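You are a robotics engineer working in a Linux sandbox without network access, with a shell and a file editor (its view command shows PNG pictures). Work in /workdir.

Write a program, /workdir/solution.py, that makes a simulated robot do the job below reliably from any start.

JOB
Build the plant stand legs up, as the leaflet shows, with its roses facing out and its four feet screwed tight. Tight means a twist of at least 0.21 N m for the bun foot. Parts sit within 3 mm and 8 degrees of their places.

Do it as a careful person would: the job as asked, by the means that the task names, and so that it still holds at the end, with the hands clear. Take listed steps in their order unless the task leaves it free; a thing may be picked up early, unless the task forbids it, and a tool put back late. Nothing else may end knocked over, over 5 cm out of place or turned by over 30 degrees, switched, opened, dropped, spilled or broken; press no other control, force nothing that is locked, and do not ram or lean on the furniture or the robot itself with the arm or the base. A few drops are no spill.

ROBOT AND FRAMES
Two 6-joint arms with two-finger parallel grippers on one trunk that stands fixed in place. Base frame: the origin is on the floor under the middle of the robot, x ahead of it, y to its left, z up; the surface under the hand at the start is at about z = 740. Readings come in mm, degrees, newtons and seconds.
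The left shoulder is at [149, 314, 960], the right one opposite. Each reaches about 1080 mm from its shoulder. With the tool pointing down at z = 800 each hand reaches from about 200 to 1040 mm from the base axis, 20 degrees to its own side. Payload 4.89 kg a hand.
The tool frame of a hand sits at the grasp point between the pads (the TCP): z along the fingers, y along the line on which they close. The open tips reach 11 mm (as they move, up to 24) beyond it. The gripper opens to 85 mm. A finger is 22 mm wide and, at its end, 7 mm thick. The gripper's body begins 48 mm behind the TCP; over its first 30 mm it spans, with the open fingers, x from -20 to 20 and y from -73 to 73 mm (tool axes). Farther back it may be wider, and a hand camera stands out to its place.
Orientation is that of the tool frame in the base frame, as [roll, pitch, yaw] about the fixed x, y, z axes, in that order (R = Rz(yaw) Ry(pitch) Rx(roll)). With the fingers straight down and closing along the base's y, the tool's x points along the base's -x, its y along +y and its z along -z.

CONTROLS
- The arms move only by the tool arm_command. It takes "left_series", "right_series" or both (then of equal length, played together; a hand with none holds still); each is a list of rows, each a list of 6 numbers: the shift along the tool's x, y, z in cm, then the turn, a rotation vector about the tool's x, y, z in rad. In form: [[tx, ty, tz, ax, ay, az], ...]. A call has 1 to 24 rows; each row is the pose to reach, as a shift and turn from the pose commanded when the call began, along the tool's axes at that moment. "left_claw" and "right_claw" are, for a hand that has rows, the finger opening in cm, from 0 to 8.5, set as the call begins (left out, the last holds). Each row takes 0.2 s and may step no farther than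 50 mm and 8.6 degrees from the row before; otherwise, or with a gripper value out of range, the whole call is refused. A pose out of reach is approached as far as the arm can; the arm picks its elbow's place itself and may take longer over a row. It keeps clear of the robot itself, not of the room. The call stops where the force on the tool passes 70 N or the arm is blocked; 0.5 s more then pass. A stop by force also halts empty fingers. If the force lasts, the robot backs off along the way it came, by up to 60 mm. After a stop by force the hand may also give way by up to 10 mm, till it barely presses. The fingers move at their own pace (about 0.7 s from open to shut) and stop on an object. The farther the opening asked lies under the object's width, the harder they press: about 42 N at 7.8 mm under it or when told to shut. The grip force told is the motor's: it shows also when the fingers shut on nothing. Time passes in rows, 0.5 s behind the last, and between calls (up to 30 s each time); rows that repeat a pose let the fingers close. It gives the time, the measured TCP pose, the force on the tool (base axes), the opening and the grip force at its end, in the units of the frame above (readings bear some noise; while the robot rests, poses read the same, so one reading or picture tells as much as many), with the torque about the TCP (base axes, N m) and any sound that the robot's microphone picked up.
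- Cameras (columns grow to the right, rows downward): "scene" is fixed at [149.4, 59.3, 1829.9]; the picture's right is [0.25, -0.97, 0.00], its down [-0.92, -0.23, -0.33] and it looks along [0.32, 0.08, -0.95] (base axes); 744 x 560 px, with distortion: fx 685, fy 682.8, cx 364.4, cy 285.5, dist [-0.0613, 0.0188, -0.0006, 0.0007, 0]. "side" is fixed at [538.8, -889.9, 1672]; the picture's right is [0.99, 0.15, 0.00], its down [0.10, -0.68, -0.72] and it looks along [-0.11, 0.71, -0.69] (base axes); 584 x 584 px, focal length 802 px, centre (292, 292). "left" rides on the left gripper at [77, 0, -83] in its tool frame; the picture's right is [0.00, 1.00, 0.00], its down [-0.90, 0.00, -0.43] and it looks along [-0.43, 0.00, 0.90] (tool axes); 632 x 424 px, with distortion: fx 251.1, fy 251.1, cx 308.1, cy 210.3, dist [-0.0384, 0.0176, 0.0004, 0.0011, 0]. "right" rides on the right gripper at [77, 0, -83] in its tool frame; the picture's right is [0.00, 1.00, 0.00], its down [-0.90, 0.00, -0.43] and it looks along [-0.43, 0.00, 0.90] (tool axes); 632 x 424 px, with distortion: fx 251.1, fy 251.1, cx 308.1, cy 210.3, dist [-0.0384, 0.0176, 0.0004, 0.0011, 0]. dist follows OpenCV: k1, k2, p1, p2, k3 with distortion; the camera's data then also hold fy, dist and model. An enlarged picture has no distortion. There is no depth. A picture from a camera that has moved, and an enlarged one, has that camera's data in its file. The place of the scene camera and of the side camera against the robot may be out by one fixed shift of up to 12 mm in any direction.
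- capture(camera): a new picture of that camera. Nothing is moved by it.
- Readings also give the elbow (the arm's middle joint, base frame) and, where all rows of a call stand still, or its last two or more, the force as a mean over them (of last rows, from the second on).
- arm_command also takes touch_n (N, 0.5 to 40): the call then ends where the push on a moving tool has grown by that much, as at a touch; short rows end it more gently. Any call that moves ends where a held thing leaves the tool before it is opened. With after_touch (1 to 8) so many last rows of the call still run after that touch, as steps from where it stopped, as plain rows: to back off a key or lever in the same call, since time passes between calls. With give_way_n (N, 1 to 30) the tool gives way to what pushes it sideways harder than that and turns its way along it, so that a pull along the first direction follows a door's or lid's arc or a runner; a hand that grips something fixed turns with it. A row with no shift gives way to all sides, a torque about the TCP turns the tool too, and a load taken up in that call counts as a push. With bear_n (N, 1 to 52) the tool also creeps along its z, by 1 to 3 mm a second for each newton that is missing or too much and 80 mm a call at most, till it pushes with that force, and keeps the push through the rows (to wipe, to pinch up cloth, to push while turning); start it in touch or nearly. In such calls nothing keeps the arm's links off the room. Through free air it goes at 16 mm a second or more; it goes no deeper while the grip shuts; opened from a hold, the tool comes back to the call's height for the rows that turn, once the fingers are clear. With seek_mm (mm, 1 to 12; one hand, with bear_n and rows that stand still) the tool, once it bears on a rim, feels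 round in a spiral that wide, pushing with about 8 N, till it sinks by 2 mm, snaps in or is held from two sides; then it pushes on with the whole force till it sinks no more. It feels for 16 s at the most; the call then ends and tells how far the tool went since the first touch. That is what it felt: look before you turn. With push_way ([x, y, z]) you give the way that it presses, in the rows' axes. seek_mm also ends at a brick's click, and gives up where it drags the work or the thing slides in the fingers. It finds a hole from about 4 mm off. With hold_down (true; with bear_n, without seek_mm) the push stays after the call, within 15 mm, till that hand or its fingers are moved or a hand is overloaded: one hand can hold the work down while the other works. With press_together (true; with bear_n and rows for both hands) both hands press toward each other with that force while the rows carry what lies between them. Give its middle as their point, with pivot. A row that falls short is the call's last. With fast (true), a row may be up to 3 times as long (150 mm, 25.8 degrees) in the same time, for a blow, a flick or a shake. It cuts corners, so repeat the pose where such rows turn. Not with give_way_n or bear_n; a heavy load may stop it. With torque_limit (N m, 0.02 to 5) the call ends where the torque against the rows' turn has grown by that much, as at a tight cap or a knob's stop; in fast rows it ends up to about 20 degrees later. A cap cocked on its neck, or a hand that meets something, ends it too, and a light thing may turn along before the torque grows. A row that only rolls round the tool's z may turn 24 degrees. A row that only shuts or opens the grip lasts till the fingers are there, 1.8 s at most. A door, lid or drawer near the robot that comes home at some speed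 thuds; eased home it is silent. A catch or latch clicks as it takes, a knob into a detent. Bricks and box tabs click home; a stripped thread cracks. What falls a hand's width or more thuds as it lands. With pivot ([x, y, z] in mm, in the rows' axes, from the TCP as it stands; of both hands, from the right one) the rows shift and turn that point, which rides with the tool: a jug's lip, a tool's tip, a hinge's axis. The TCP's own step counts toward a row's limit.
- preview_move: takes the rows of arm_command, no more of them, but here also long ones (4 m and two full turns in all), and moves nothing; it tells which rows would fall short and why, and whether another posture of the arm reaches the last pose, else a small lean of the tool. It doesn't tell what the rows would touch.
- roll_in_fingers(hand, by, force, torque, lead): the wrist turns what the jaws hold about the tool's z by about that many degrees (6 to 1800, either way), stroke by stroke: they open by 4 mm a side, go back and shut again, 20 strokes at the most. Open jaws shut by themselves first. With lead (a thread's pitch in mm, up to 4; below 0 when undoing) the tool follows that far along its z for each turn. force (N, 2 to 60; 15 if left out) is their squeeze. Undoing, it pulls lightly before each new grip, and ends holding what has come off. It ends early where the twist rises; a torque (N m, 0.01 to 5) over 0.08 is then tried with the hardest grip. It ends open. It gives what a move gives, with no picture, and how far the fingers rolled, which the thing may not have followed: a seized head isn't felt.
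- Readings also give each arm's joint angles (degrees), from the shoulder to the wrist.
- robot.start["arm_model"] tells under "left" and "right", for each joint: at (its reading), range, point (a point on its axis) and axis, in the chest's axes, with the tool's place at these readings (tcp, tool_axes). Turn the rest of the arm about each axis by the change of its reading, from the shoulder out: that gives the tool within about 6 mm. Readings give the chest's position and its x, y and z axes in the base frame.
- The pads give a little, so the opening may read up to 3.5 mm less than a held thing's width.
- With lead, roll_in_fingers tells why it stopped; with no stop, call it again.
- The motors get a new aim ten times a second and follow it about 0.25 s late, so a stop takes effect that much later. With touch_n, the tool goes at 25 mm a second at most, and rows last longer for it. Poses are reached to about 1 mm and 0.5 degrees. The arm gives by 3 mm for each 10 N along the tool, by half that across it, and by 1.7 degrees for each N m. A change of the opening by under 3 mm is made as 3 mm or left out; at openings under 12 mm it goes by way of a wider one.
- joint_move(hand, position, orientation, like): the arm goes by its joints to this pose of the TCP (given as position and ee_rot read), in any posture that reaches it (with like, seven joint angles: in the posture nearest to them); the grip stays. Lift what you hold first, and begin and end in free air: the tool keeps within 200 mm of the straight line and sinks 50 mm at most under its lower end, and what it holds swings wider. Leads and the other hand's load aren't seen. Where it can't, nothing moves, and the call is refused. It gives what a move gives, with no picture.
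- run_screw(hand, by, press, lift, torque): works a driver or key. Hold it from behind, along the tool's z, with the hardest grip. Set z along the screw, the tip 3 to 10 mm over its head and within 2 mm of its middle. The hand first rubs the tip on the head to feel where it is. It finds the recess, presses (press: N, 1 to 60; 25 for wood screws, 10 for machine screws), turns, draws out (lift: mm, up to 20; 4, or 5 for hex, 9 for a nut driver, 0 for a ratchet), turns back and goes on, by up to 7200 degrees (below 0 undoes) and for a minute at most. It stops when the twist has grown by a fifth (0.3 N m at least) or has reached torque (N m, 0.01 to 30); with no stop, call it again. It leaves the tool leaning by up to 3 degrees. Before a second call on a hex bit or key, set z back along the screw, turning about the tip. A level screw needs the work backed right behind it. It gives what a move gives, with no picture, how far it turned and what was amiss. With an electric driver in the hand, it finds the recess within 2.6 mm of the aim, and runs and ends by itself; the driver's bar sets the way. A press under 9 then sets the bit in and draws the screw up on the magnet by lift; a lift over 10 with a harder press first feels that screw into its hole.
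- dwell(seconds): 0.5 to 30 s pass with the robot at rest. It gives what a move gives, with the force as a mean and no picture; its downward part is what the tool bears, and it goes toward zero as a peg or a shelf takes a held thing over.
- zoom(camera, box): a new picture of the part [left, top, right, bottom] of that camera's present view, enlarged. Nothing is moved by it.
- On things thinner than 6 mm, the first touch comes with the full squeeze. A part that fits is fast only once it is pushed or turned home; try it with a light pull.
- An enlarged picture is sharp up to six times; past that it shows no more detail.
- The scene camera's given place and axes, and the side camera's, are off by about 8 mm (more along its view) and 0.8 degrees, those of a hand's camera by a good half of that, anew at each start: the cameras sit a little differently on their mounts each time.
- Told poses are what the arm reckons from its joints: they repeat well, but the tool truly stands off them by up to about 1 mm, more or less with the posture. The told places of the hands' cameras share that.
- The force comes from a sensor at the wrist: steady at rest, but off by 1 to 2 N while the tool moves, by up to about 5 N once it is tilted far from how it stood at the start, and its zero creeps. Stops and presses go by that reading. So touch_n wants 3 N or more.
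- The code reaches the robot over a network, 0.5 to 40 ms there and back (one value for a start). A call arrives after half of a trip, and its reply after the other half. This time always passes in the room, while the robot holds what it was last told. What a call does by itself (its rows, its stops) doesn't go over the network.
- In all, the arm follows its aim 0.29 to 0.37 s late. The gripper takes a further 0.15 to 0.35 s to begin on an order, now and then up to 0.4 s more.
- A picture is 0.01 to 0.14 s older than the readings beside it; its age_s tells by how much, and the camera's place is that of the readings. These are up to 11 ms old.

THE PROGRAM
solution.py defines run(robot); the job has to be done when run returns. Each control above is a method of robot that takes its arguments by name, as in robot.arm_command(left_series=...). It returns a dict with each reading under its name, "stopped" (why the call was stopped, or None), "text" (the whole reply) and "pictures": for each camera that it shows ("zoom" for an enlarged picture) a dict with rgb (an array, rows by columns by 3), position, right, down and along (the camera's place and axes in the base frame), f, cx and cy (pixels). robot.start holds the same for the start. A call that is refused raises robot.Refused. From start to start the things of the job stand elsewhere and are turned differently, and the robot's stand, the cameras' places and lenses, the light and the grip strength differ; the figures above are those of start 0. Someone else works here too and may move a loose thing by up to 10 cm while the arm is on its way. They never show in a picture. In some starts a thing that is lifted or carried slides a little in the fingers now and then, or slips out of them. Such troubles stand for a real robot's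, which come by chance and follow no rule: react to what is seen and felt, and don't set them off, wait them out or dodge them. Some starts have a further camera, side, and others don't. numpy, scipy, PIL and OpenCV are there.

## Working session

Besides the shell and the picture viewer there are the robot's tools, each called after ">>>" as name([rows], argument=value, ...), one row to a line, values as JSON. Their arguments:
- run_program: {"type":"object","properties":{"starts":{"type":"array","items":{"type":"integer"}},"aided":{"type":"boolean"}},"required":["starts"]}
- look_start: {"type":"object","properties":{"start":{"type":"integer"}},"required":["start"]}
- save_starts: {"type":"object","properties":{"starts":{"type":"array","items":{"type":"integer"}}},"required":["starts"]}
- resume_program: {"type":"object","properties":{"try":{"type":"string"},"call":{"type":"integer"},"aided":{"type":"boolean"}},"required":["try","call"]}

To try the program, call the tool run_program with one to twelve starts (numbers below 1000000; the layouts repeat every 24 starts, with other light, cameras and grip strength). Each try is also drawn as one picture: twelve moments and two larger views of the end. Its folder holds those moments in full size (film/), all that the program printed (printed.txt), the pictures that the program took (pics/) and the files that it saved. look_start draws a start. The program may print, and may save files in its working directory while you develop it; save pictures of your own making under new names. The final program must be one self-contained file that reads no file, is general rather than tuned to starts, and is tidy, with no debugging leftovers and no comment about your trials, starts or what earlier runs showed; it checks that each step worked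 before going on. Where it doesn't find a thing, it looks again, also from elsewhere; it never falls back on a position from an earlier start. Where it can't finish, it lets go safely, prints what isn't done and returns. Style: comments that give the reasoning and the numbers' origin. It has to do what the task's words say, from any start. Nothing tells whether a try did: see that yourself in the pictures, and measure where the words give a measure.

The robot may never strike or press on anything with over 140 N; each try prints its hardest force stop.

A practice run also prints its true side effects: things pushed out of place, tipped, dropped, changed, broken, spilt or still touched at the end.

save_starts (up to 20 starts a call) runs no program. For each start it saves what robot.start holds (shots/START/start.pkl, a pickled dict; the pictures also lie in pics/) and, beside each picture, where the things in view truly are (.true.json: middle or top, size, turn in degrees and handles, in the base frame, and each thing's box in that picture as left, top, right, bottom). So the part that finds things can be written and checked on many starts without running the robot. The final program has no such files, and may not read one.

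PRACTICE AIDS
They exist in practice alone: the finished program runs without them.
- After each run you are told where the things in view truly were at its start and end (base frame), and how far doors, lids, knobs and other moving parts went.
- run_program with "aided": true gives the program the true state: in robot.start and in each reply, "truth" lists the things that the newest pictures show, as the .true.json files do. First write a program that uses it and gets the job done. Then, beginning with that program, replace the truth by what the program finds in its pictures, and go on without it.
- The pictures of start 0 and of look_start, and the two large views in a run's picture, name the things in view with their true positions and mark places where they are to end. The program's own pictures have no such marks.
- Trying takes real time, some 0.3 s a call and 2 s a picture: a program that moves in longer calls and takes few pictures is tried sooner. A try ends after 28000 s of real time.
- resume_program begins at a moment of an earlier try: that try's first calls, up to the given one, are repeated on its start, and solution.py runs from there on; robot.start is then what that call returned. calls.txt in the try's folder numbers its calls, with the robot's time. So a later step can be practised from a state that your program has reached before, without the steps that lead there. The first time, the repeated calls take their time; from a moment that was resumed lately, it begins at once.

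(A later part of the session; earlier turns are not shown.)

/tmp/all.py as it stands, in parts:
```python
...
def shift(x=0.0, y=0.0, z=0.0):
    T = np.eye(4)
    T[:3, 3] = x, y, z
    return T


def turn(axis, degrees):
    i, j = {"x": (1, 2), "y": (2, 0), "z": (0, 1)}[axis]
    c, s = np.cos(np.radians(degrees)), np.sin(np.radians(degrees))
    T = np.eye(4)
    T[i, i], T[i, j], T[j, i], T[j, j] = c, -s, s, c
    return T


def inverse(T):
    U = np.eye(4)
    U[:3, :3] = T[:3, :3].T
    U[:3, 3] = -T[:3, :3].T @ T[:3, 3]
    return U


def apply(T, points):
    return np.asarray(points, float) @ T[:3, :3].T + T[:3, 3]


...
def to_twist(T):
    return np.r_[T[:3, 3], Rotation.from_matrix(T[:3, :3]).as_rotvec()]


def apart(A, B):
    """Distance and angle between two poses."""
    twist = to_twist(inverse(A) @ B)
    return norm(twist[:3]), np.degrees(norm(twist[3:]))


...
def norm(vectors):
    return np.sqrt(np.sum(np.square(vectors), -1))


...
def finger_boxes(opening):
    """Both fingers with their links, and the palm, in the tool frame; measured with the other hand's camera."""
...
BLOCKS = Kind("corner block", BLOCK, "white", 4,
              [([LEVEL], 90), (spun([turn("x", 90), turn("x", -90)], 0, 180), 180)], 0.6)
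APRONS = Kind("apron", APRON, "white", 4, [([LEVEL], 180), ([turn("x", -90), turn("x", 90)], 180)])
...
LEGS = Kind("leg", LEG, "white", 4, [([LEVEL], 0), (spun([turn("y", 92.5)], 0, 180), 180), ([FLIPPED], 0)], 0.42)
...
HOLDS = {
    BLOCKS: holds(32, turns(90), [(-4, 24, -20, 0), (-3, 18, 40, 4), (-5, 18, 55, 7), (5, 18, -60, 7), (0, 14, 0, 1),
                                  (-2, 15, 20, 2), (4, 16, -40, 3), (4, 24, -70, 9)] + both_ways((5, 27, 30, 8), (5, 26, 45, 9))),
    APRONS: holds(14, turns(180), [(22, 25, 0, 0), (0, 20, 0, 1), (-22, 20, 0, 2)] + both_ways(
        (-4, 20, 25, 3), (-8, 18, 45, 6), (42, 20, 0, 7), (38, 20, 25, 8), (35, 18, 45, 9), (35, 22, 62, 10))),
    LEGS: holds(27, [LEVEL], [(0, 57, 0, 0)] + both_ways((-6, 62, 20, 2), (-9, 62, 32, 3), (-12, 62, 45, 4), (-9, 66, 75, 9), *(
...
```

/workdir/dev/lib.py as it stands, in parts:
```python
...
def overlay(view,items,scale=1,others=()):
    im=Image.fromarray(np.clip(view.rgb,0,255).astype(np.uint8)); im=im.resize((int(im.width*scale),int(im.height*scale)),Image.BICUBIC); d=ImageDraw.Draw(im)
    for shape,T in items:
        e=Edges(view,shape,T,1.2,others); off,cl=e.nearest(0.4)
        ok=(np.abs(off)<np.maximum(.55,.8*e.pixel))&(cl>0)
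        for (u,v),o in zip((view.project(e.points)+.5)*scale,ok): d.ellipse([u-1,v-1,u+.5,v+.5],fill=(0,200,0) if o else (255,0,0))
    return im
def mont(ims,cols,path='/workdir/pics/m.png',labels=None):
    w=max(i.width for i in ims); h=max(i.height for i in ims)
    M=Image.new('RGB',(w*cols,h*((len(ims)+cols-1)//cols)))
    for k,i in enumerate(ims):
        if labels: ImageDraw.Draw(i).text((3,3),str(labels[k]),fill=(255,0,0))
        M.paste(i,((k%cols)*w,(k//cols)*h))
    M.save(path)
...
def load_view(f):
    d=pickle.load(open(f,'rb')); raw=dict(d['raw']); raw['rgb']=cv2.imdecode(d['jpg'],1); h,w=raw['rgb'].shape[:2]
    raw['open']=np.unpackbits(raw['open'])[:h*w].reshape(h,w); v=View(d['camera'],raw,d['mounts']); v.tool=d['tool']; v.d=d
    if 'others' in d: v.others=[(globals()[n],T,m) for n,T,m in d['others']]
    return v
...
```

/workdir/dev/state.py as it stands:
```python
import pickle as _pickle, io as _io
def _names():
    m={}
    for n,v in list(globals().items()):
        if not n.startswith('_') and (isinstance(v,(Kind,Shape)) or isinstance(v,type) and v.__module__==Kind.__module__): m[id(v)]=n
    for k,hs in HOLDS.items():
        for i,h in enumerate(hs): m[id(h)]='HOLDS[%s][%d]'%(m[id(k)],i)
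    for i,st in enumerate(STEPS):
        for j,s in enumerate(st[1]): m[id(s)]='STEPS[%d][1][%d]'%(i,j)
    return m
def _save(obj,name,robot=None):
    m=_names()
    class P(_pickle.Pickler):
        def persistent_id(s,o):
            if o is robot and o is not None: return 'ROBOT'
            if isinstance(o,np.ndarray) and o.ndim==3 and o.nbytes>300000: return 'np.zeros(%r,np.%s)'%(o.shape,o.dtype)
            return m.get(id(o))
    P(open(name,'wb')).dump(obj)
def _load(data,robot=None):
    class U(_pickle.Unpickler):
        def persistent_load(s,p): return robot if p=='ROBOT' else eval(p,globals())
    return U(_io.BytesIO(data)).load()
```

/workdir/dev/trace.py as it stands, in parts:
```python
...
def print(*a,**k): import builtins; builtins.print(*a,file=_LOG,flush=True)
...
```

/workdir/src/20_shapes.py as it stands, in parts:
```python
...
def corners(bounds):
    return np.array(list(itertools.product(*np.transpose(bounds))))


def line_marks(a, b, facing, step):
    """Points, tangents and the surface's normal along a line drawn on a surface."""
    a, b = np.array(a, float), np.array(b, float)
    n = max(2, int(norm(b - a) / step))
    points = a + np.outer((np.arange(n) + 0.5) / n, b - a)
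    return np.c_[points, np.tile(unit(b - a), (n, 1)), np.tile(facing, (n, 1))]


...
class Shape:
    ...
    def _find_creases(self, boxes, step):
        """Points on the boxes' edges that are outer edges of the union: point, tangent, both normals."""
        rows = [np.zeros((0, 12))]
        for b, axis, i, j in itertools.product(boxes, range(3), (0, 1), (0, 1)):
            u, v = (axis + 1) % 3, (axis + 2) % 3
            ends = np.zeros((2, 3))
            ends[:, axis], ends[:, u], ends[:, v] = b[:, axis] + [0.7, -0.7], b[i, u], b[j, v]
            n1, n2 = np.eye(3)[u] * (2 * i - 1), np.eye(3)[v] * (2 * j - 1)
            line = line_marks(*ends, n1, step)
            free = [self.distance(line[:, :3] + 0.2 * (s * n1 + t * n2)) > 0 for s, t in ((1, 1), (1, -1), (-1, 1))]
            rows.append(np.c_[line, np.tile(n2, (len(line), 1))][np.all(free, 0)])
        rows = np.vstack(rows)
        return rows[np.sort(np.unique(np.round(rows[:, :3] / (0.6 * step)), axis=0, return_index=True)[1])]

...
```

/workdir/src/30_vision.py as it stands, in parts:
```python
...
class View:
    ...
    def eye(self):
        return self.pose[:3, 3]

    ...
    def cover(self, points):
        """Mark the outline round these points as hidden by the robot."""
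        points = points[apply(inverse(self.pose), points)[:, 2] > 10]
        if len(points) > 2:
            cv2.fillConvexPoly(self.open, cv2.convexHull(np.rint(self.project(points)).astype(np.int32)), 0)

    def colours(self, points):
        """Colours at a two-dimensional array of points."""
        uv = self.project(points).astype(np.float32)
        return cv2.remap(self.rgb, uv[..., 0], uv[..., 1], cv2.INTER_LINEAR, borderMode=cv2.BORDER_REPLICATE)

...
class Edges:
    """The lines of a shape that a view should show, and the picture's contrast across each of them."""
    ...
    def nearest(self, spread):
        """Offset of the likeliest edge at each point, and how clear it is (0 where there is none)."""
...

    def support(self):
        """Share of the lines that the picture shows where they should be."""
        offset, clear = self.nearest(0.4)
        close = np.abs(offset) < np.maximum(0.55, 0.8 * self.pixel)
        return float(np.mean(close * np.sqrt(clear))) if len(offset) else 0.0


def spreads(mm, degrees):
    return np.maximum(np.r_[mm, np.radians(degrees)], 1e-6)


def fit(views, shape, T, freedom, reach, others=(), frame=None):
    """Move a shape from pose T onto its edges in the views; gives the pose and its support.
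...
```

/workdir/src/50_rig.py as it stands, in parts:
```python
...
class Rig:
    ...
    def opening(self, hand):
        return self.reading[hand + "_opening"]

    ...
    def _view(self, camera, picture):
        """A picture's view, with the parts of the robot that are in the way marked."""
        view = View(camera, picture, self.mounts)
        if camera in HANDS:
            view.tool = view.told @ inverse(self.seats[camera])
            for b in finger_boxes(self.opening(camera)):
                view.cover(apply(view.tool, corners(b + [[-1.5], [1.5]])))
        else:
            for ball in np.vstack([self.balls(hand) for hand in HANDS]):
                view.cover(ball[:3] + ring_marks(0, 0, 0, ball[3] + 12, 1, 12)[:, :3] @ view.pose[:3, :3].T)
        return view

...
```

View /workdir/pics/m.png

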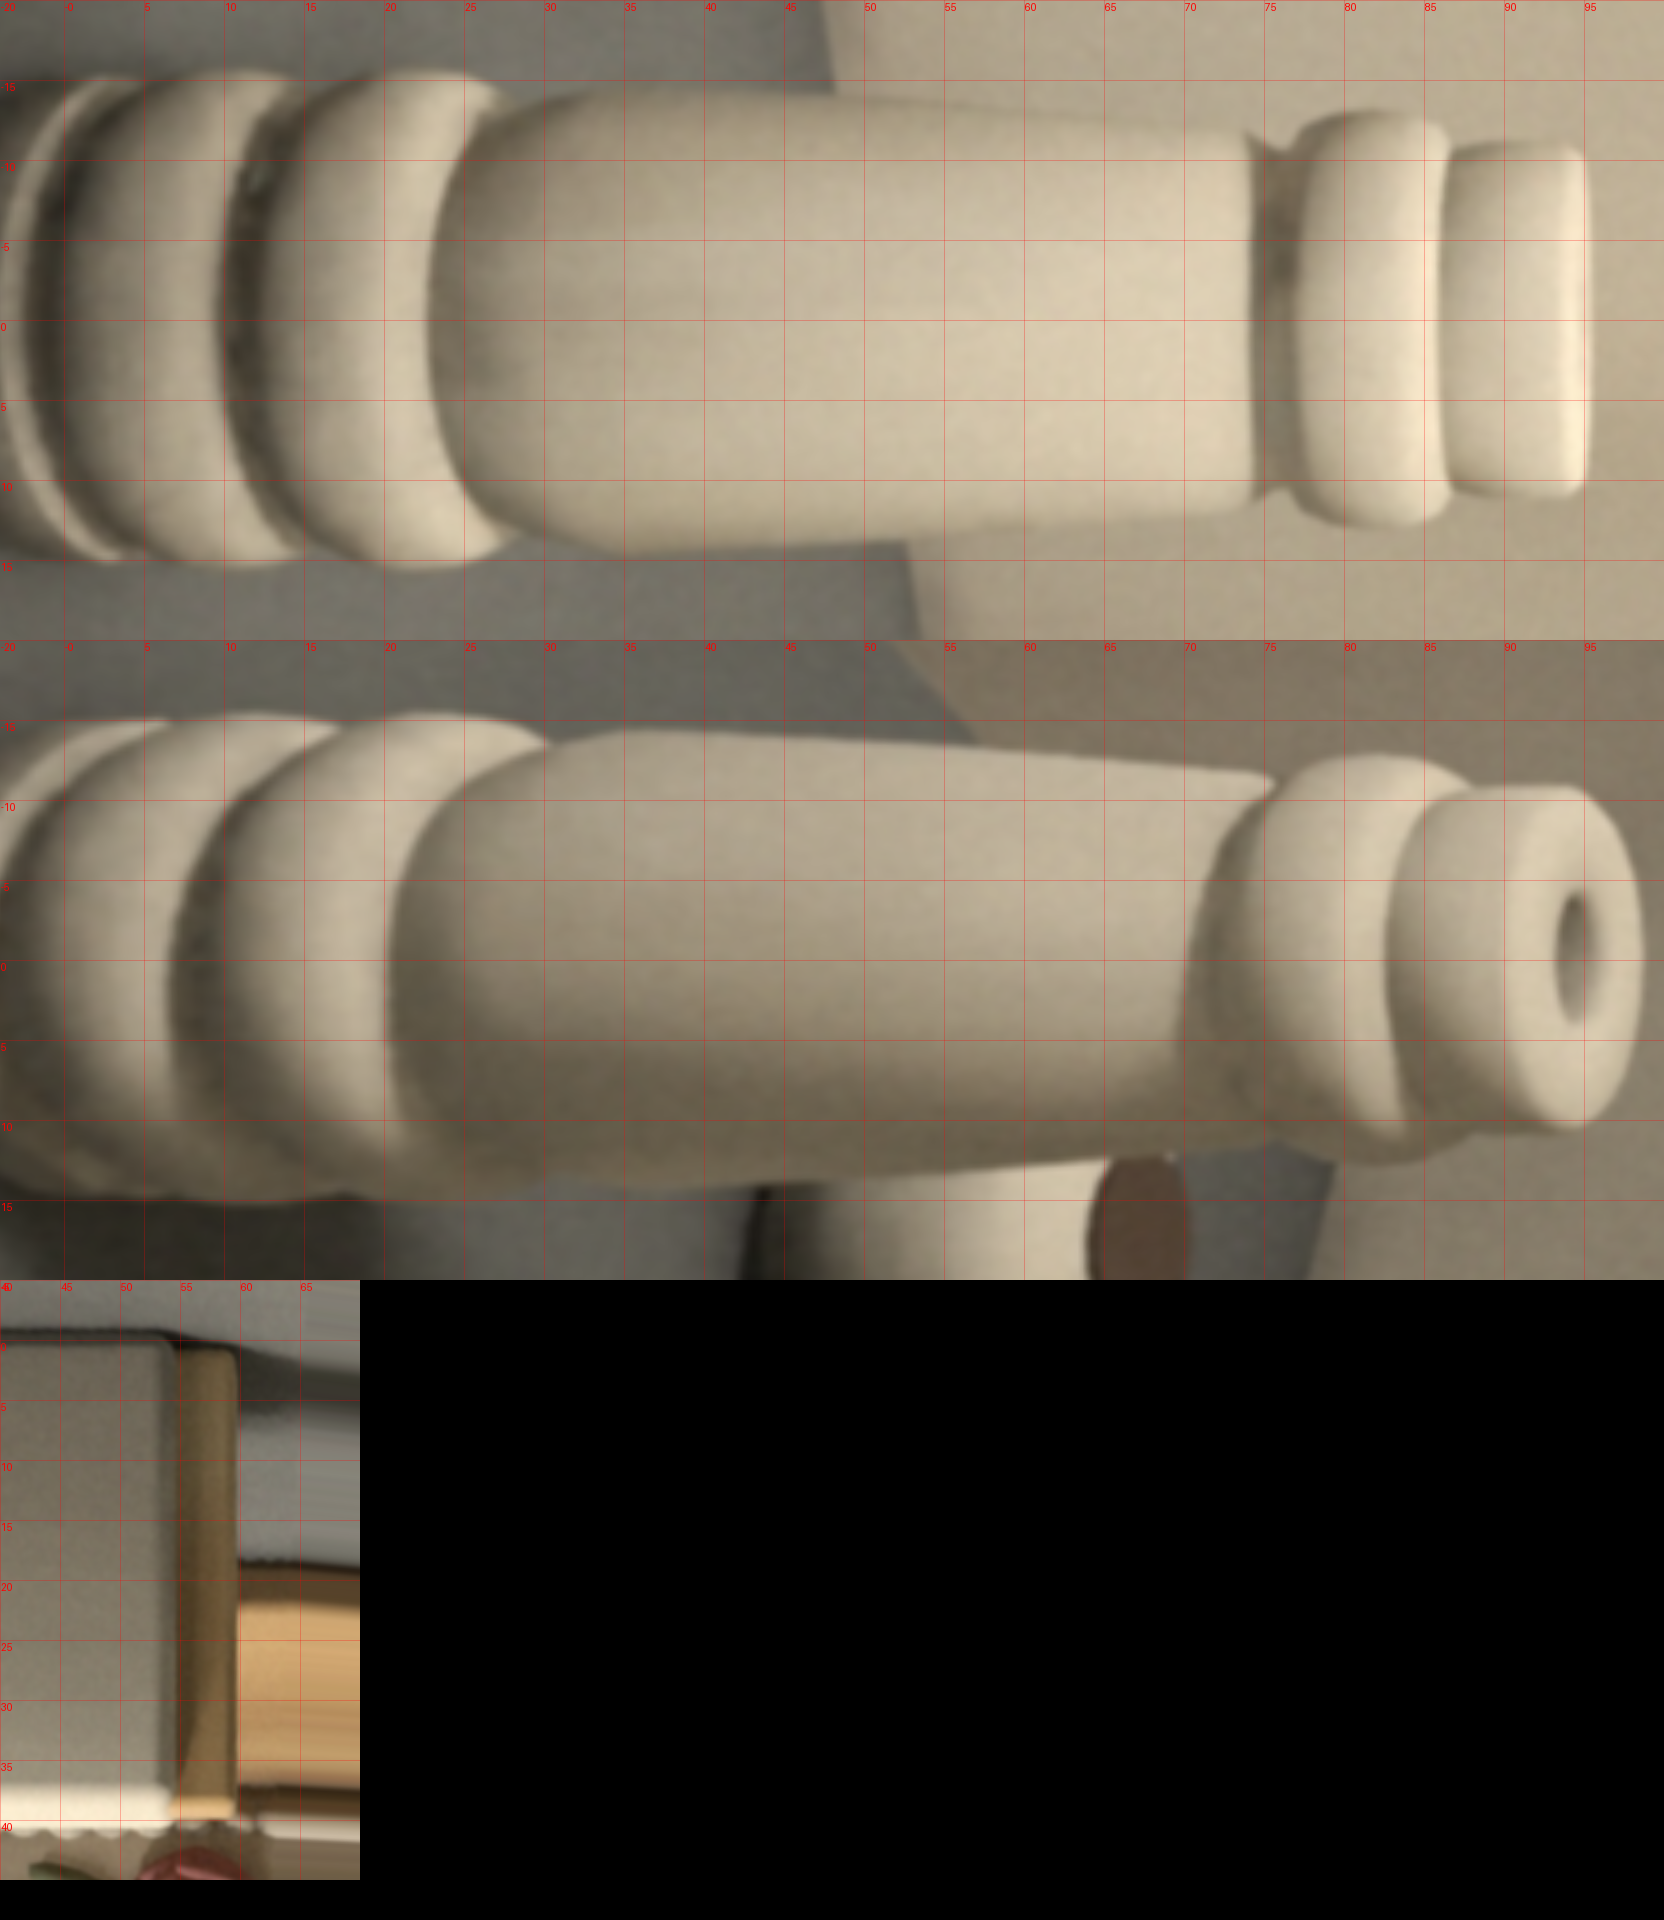

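```bash
cd /workdir; cat > /tmp/sub.py <<'EOF'
def sub(f,a,b,n=1):
    f='/workdir/src/'+f if '/' not in f else f
    s=open(f).read(); assert a in s,(f,a); open(f,'w').write(s.replace(a,b) if n==0 else s.replace(a,b,n))
def between(f,a,b,new):
    f='/workdir/src/'+f if '/' not in f else f
    s=open(f).read(); i=s.index(a); j=s.index(b,i+1) if b else len(s); open(f,'w').write(s[:i]+new+s[j:])
EOF
python3 - <<'EOF'
import sys; sys.path.insert(0,'/tmp')
from sub import *
between('30_vision.py','    def support(self):','def spreads(','''    def matches(self):
        """How well the picture shows each point's line where it should be, from 0 to 1."""
        offset, clear = self.nearest(0.4)
        return (np.abs(offset) < np.maximum(0.55, 0.8 * self.pixel)) * np.sqrt(clear)

    def support(self):
        return float(np.mean(self.matches())) if len(self.points) else 0.0

    def proof(self, frame, directions):
        """The support, with each point counted by how much it tells about these directions of a twist.

        A long edge says nothing about a slide along it, and must not outvote the short ones across.
        """
        slopes = self.slopes(frame)[:, directions]
        leverage = np.sum(slopes @ np.linalg.inv(slopes.T @ slopes + 0.05 * np.eye(len(directions))) * slopes, 1)
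        return float(self.matches() @ leverage) / len(directions)


''')
sub('20_shapes.py','n = max(2, int(norm(b - a) / step))\n    points = a + np.outer((np.arange(n) + 0.5) / n, b - a)\n    return np.c_[points, np.tile(unit','n = max(4, int(norm(b - a) / step))\n    points = a + np.outer((np.arange(n) + 0.5) / n, b - a)\n    return np.c_[points, np.tile(unit')
sub('20_shapes.py','np.round(rows[:, :3] / (0.6 * step))','np.round(rows[:, :3] / (0.3 * step))')
sub('50_rig.py','''            for b in finger_boxes(self.opening(camera)):
                view.cover(apply(view.tool, corners(b + [[-1.5], [1.5]])))
''','''            view.cover_fingers(self.opening(camera), 1.5)
''')
sub('30_vision.py','''    def colours(self, points):''','''    def cover_fingers(self, opening, margin):
        """For a hand's camera: mark its own fingers, and nothing else, as in the way."""
        self.open[:] = 1
        for b in finger_boxes(opening):
            self.cover(apply(self.tool, corners(b + [[-margin], [margin]])))

    def colours(self, points):''')
EOF
cat > /tmp/a.py <<'EOF'
import sys; sys.path.insert(0,'/workdir/dev')
from lib import *
def in_fingers(view,shape,T,others):
    pads=view.tool@shift(z=12)
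    def refit(T,mm,deg,reach):
        T=fit([view],shape,T,spreads([mm,.6,mm],[.4,deg,.4]),reach,others,pads)[0]
        return Edges(view,shape,T,1.2,others).proof(pads,[0,2,4]),T
    best=refit(T,1.,1.,2.5); out=[best]
    t=time.time()
    al=[refit(shift(z=-d)@pads@turn('y',a)@inverse(pads)@T,2.,4.,3.5) for d in range(0,29,4) for a in (-14,-7,0,7,14)]
    al.sort(key=lambda x:-x[0]); out+=al[:4]
    for p,U in out:
        tw=to_twist(inverse(pads)@U@inverse(T)@pads); print('  %.2f'%p,np.r_[tw[:3],np.degrees(tw[4])].round(1),end='')
    print(' %.1fs'%(time.time()-t))
    return best[1],al[0][1]
ims=[]
for n,k,op,hi in ((43,BLOCKS,32,0),(139,BLOCKS,32,0),(181,APRONS,12,0),(211,APRONS,12,0),(240,APRONS,12,0),(284,APRONS,12,0),(313,LEGS,26,0),(332,LEGS,26,0),(349,LEGS,26,0),(362,LEGS,26,0)):
    f=glob.glob(f'/workdir/runs/016_start5/v{n:04d}_*.pkl')[0]; v=load_view(f); v.cover_fingers(op,0.)
    hold=min(HOLDS[k],key=lambda h:h.cost+.01*sum(apart(v.tool@inverse(h.tool),v.d['T']))*(k is not LEGS))
    print(n,end=''); a,b=in_fingers(v,k.shape,v.tool@inverse(hold.tool),[])
    if k is not BLOCKS:
        for U in (a,b): ims.append(overlay(v,[(k.shape,U)],1.5).crop((340,0,620,636)))
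mont(ims,8)
EOF
python3 /tmp/a.py
```

```text
43  0.92 [-0.1 -0.1 -0.8  0.1]  0.92 [-0.1 -0.1 -0.8  0.1]  0.92 [-0.2 -0.1 -0.6  0.1]  0.92 [-0.1 -0.1 -0.8  0.1]  0.92 [-0.2 -0.1 -0.6  0.1] 0.8s
139  0.87 [ 1.5 -0.2  0.6 -0.2]  0.87 [ 1.5 -0.2  0.6 -0.2]  0.87 [ 1.6 -0.2  0.6 -0.2]  0.87 [ 1.6 -0.2  0.5 -0.3]  0.87 [ 1.5 -0.2  0.7 -0.2] 0.8s
181  0.34 [-0.8 -0.   0.4 -0. ]  0.81 [ 1.2 -0.2  7.5 -0.4]  0.79 [  1.8   0.   -1.9 -18.7]  0.79 [  1.8   0.   -2.1 -20.3]  0.76 [  1.1  -0.1   0.1 -18.7] 0.6s
211  0.58 [ 0.8 -0.2  0.4  0.2]  0.87 [ 1.  -0.2  0.8  1.6]  0.85 [ 0.2 -0.1  3.5  2.3]  0.85 [ 0.1 -0.1  3.7  2.4]  0.85 [ 0.1 -0.1  3.9  2.5] 0.7s
240  0.63 [ 0.6 -0.5  0.4 -0. ]  0.71 [-1.4 -0.2  7.5  0.6]  0.71 [-0.8 -0.3  6.   0.1]  0.70 [-0.2 -0.3  3.2  0. ]  0.70 [-1.7 -0.2  8.   1. ] 0.7s
284  0.36 [ 0.4 -0.1  0.5  0.5]  0.70 [ 1.4 -0.   6.4  0.8]  0.68 [ 1.2 -0.1  6.3 -0.2]  0.67 [ 1.1 -0.   7.3  0.9]  0.67 [ 1.1 -0.   7.3  0.8] 0.7s
313  0.49 [ 1.2 -0.2 -0.3  2.6]  0.73 [ 0.2 -0.2 23.6 -0.1]  0.72 [ 1.  -0.2 22.2 -0.5]  0.70 [ 0.7 -0.3 22.7 -0.4]  0.67 [-1.7 -0.1 23.9 -4.2] 0.7s
332  0.45 [ 0.5 -0.   0.7 -0.2]  0.76 [-0.4 -0.2 14.5  2.3]  0.75 [-0.6 -0.2 14.8  2.5]  0.75 [ 0.2 -0.2 13.8  2. ]  0.75 [-0.1 -0.2 14.1  2.1] 0.7s
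349  0.74 [ 0.1 -0.4 -0.  -0.5]  0.76 [ 0.3 -0.1  0.   0.4]  0.72 [ 2.1  0.  -1.9 -1.3]  0.70 [-0.8 -0.3 -0.9 -5.2]  0.70 [-1.5 -0.2  0.1 -4.9] 0.7s
362  0.76 [ 0.4 -0.2 -0.1  0.2]  0.77 [ 0.4 -0.2 -0.2  0.1]  0.76 [ 0.4 -0.2 -0.1  0.3]  0.76 [-0.3 -0.2  0.9  0.6]  0.74 [ 0.2 -0.2  0.2  0.4] 0.7s
```

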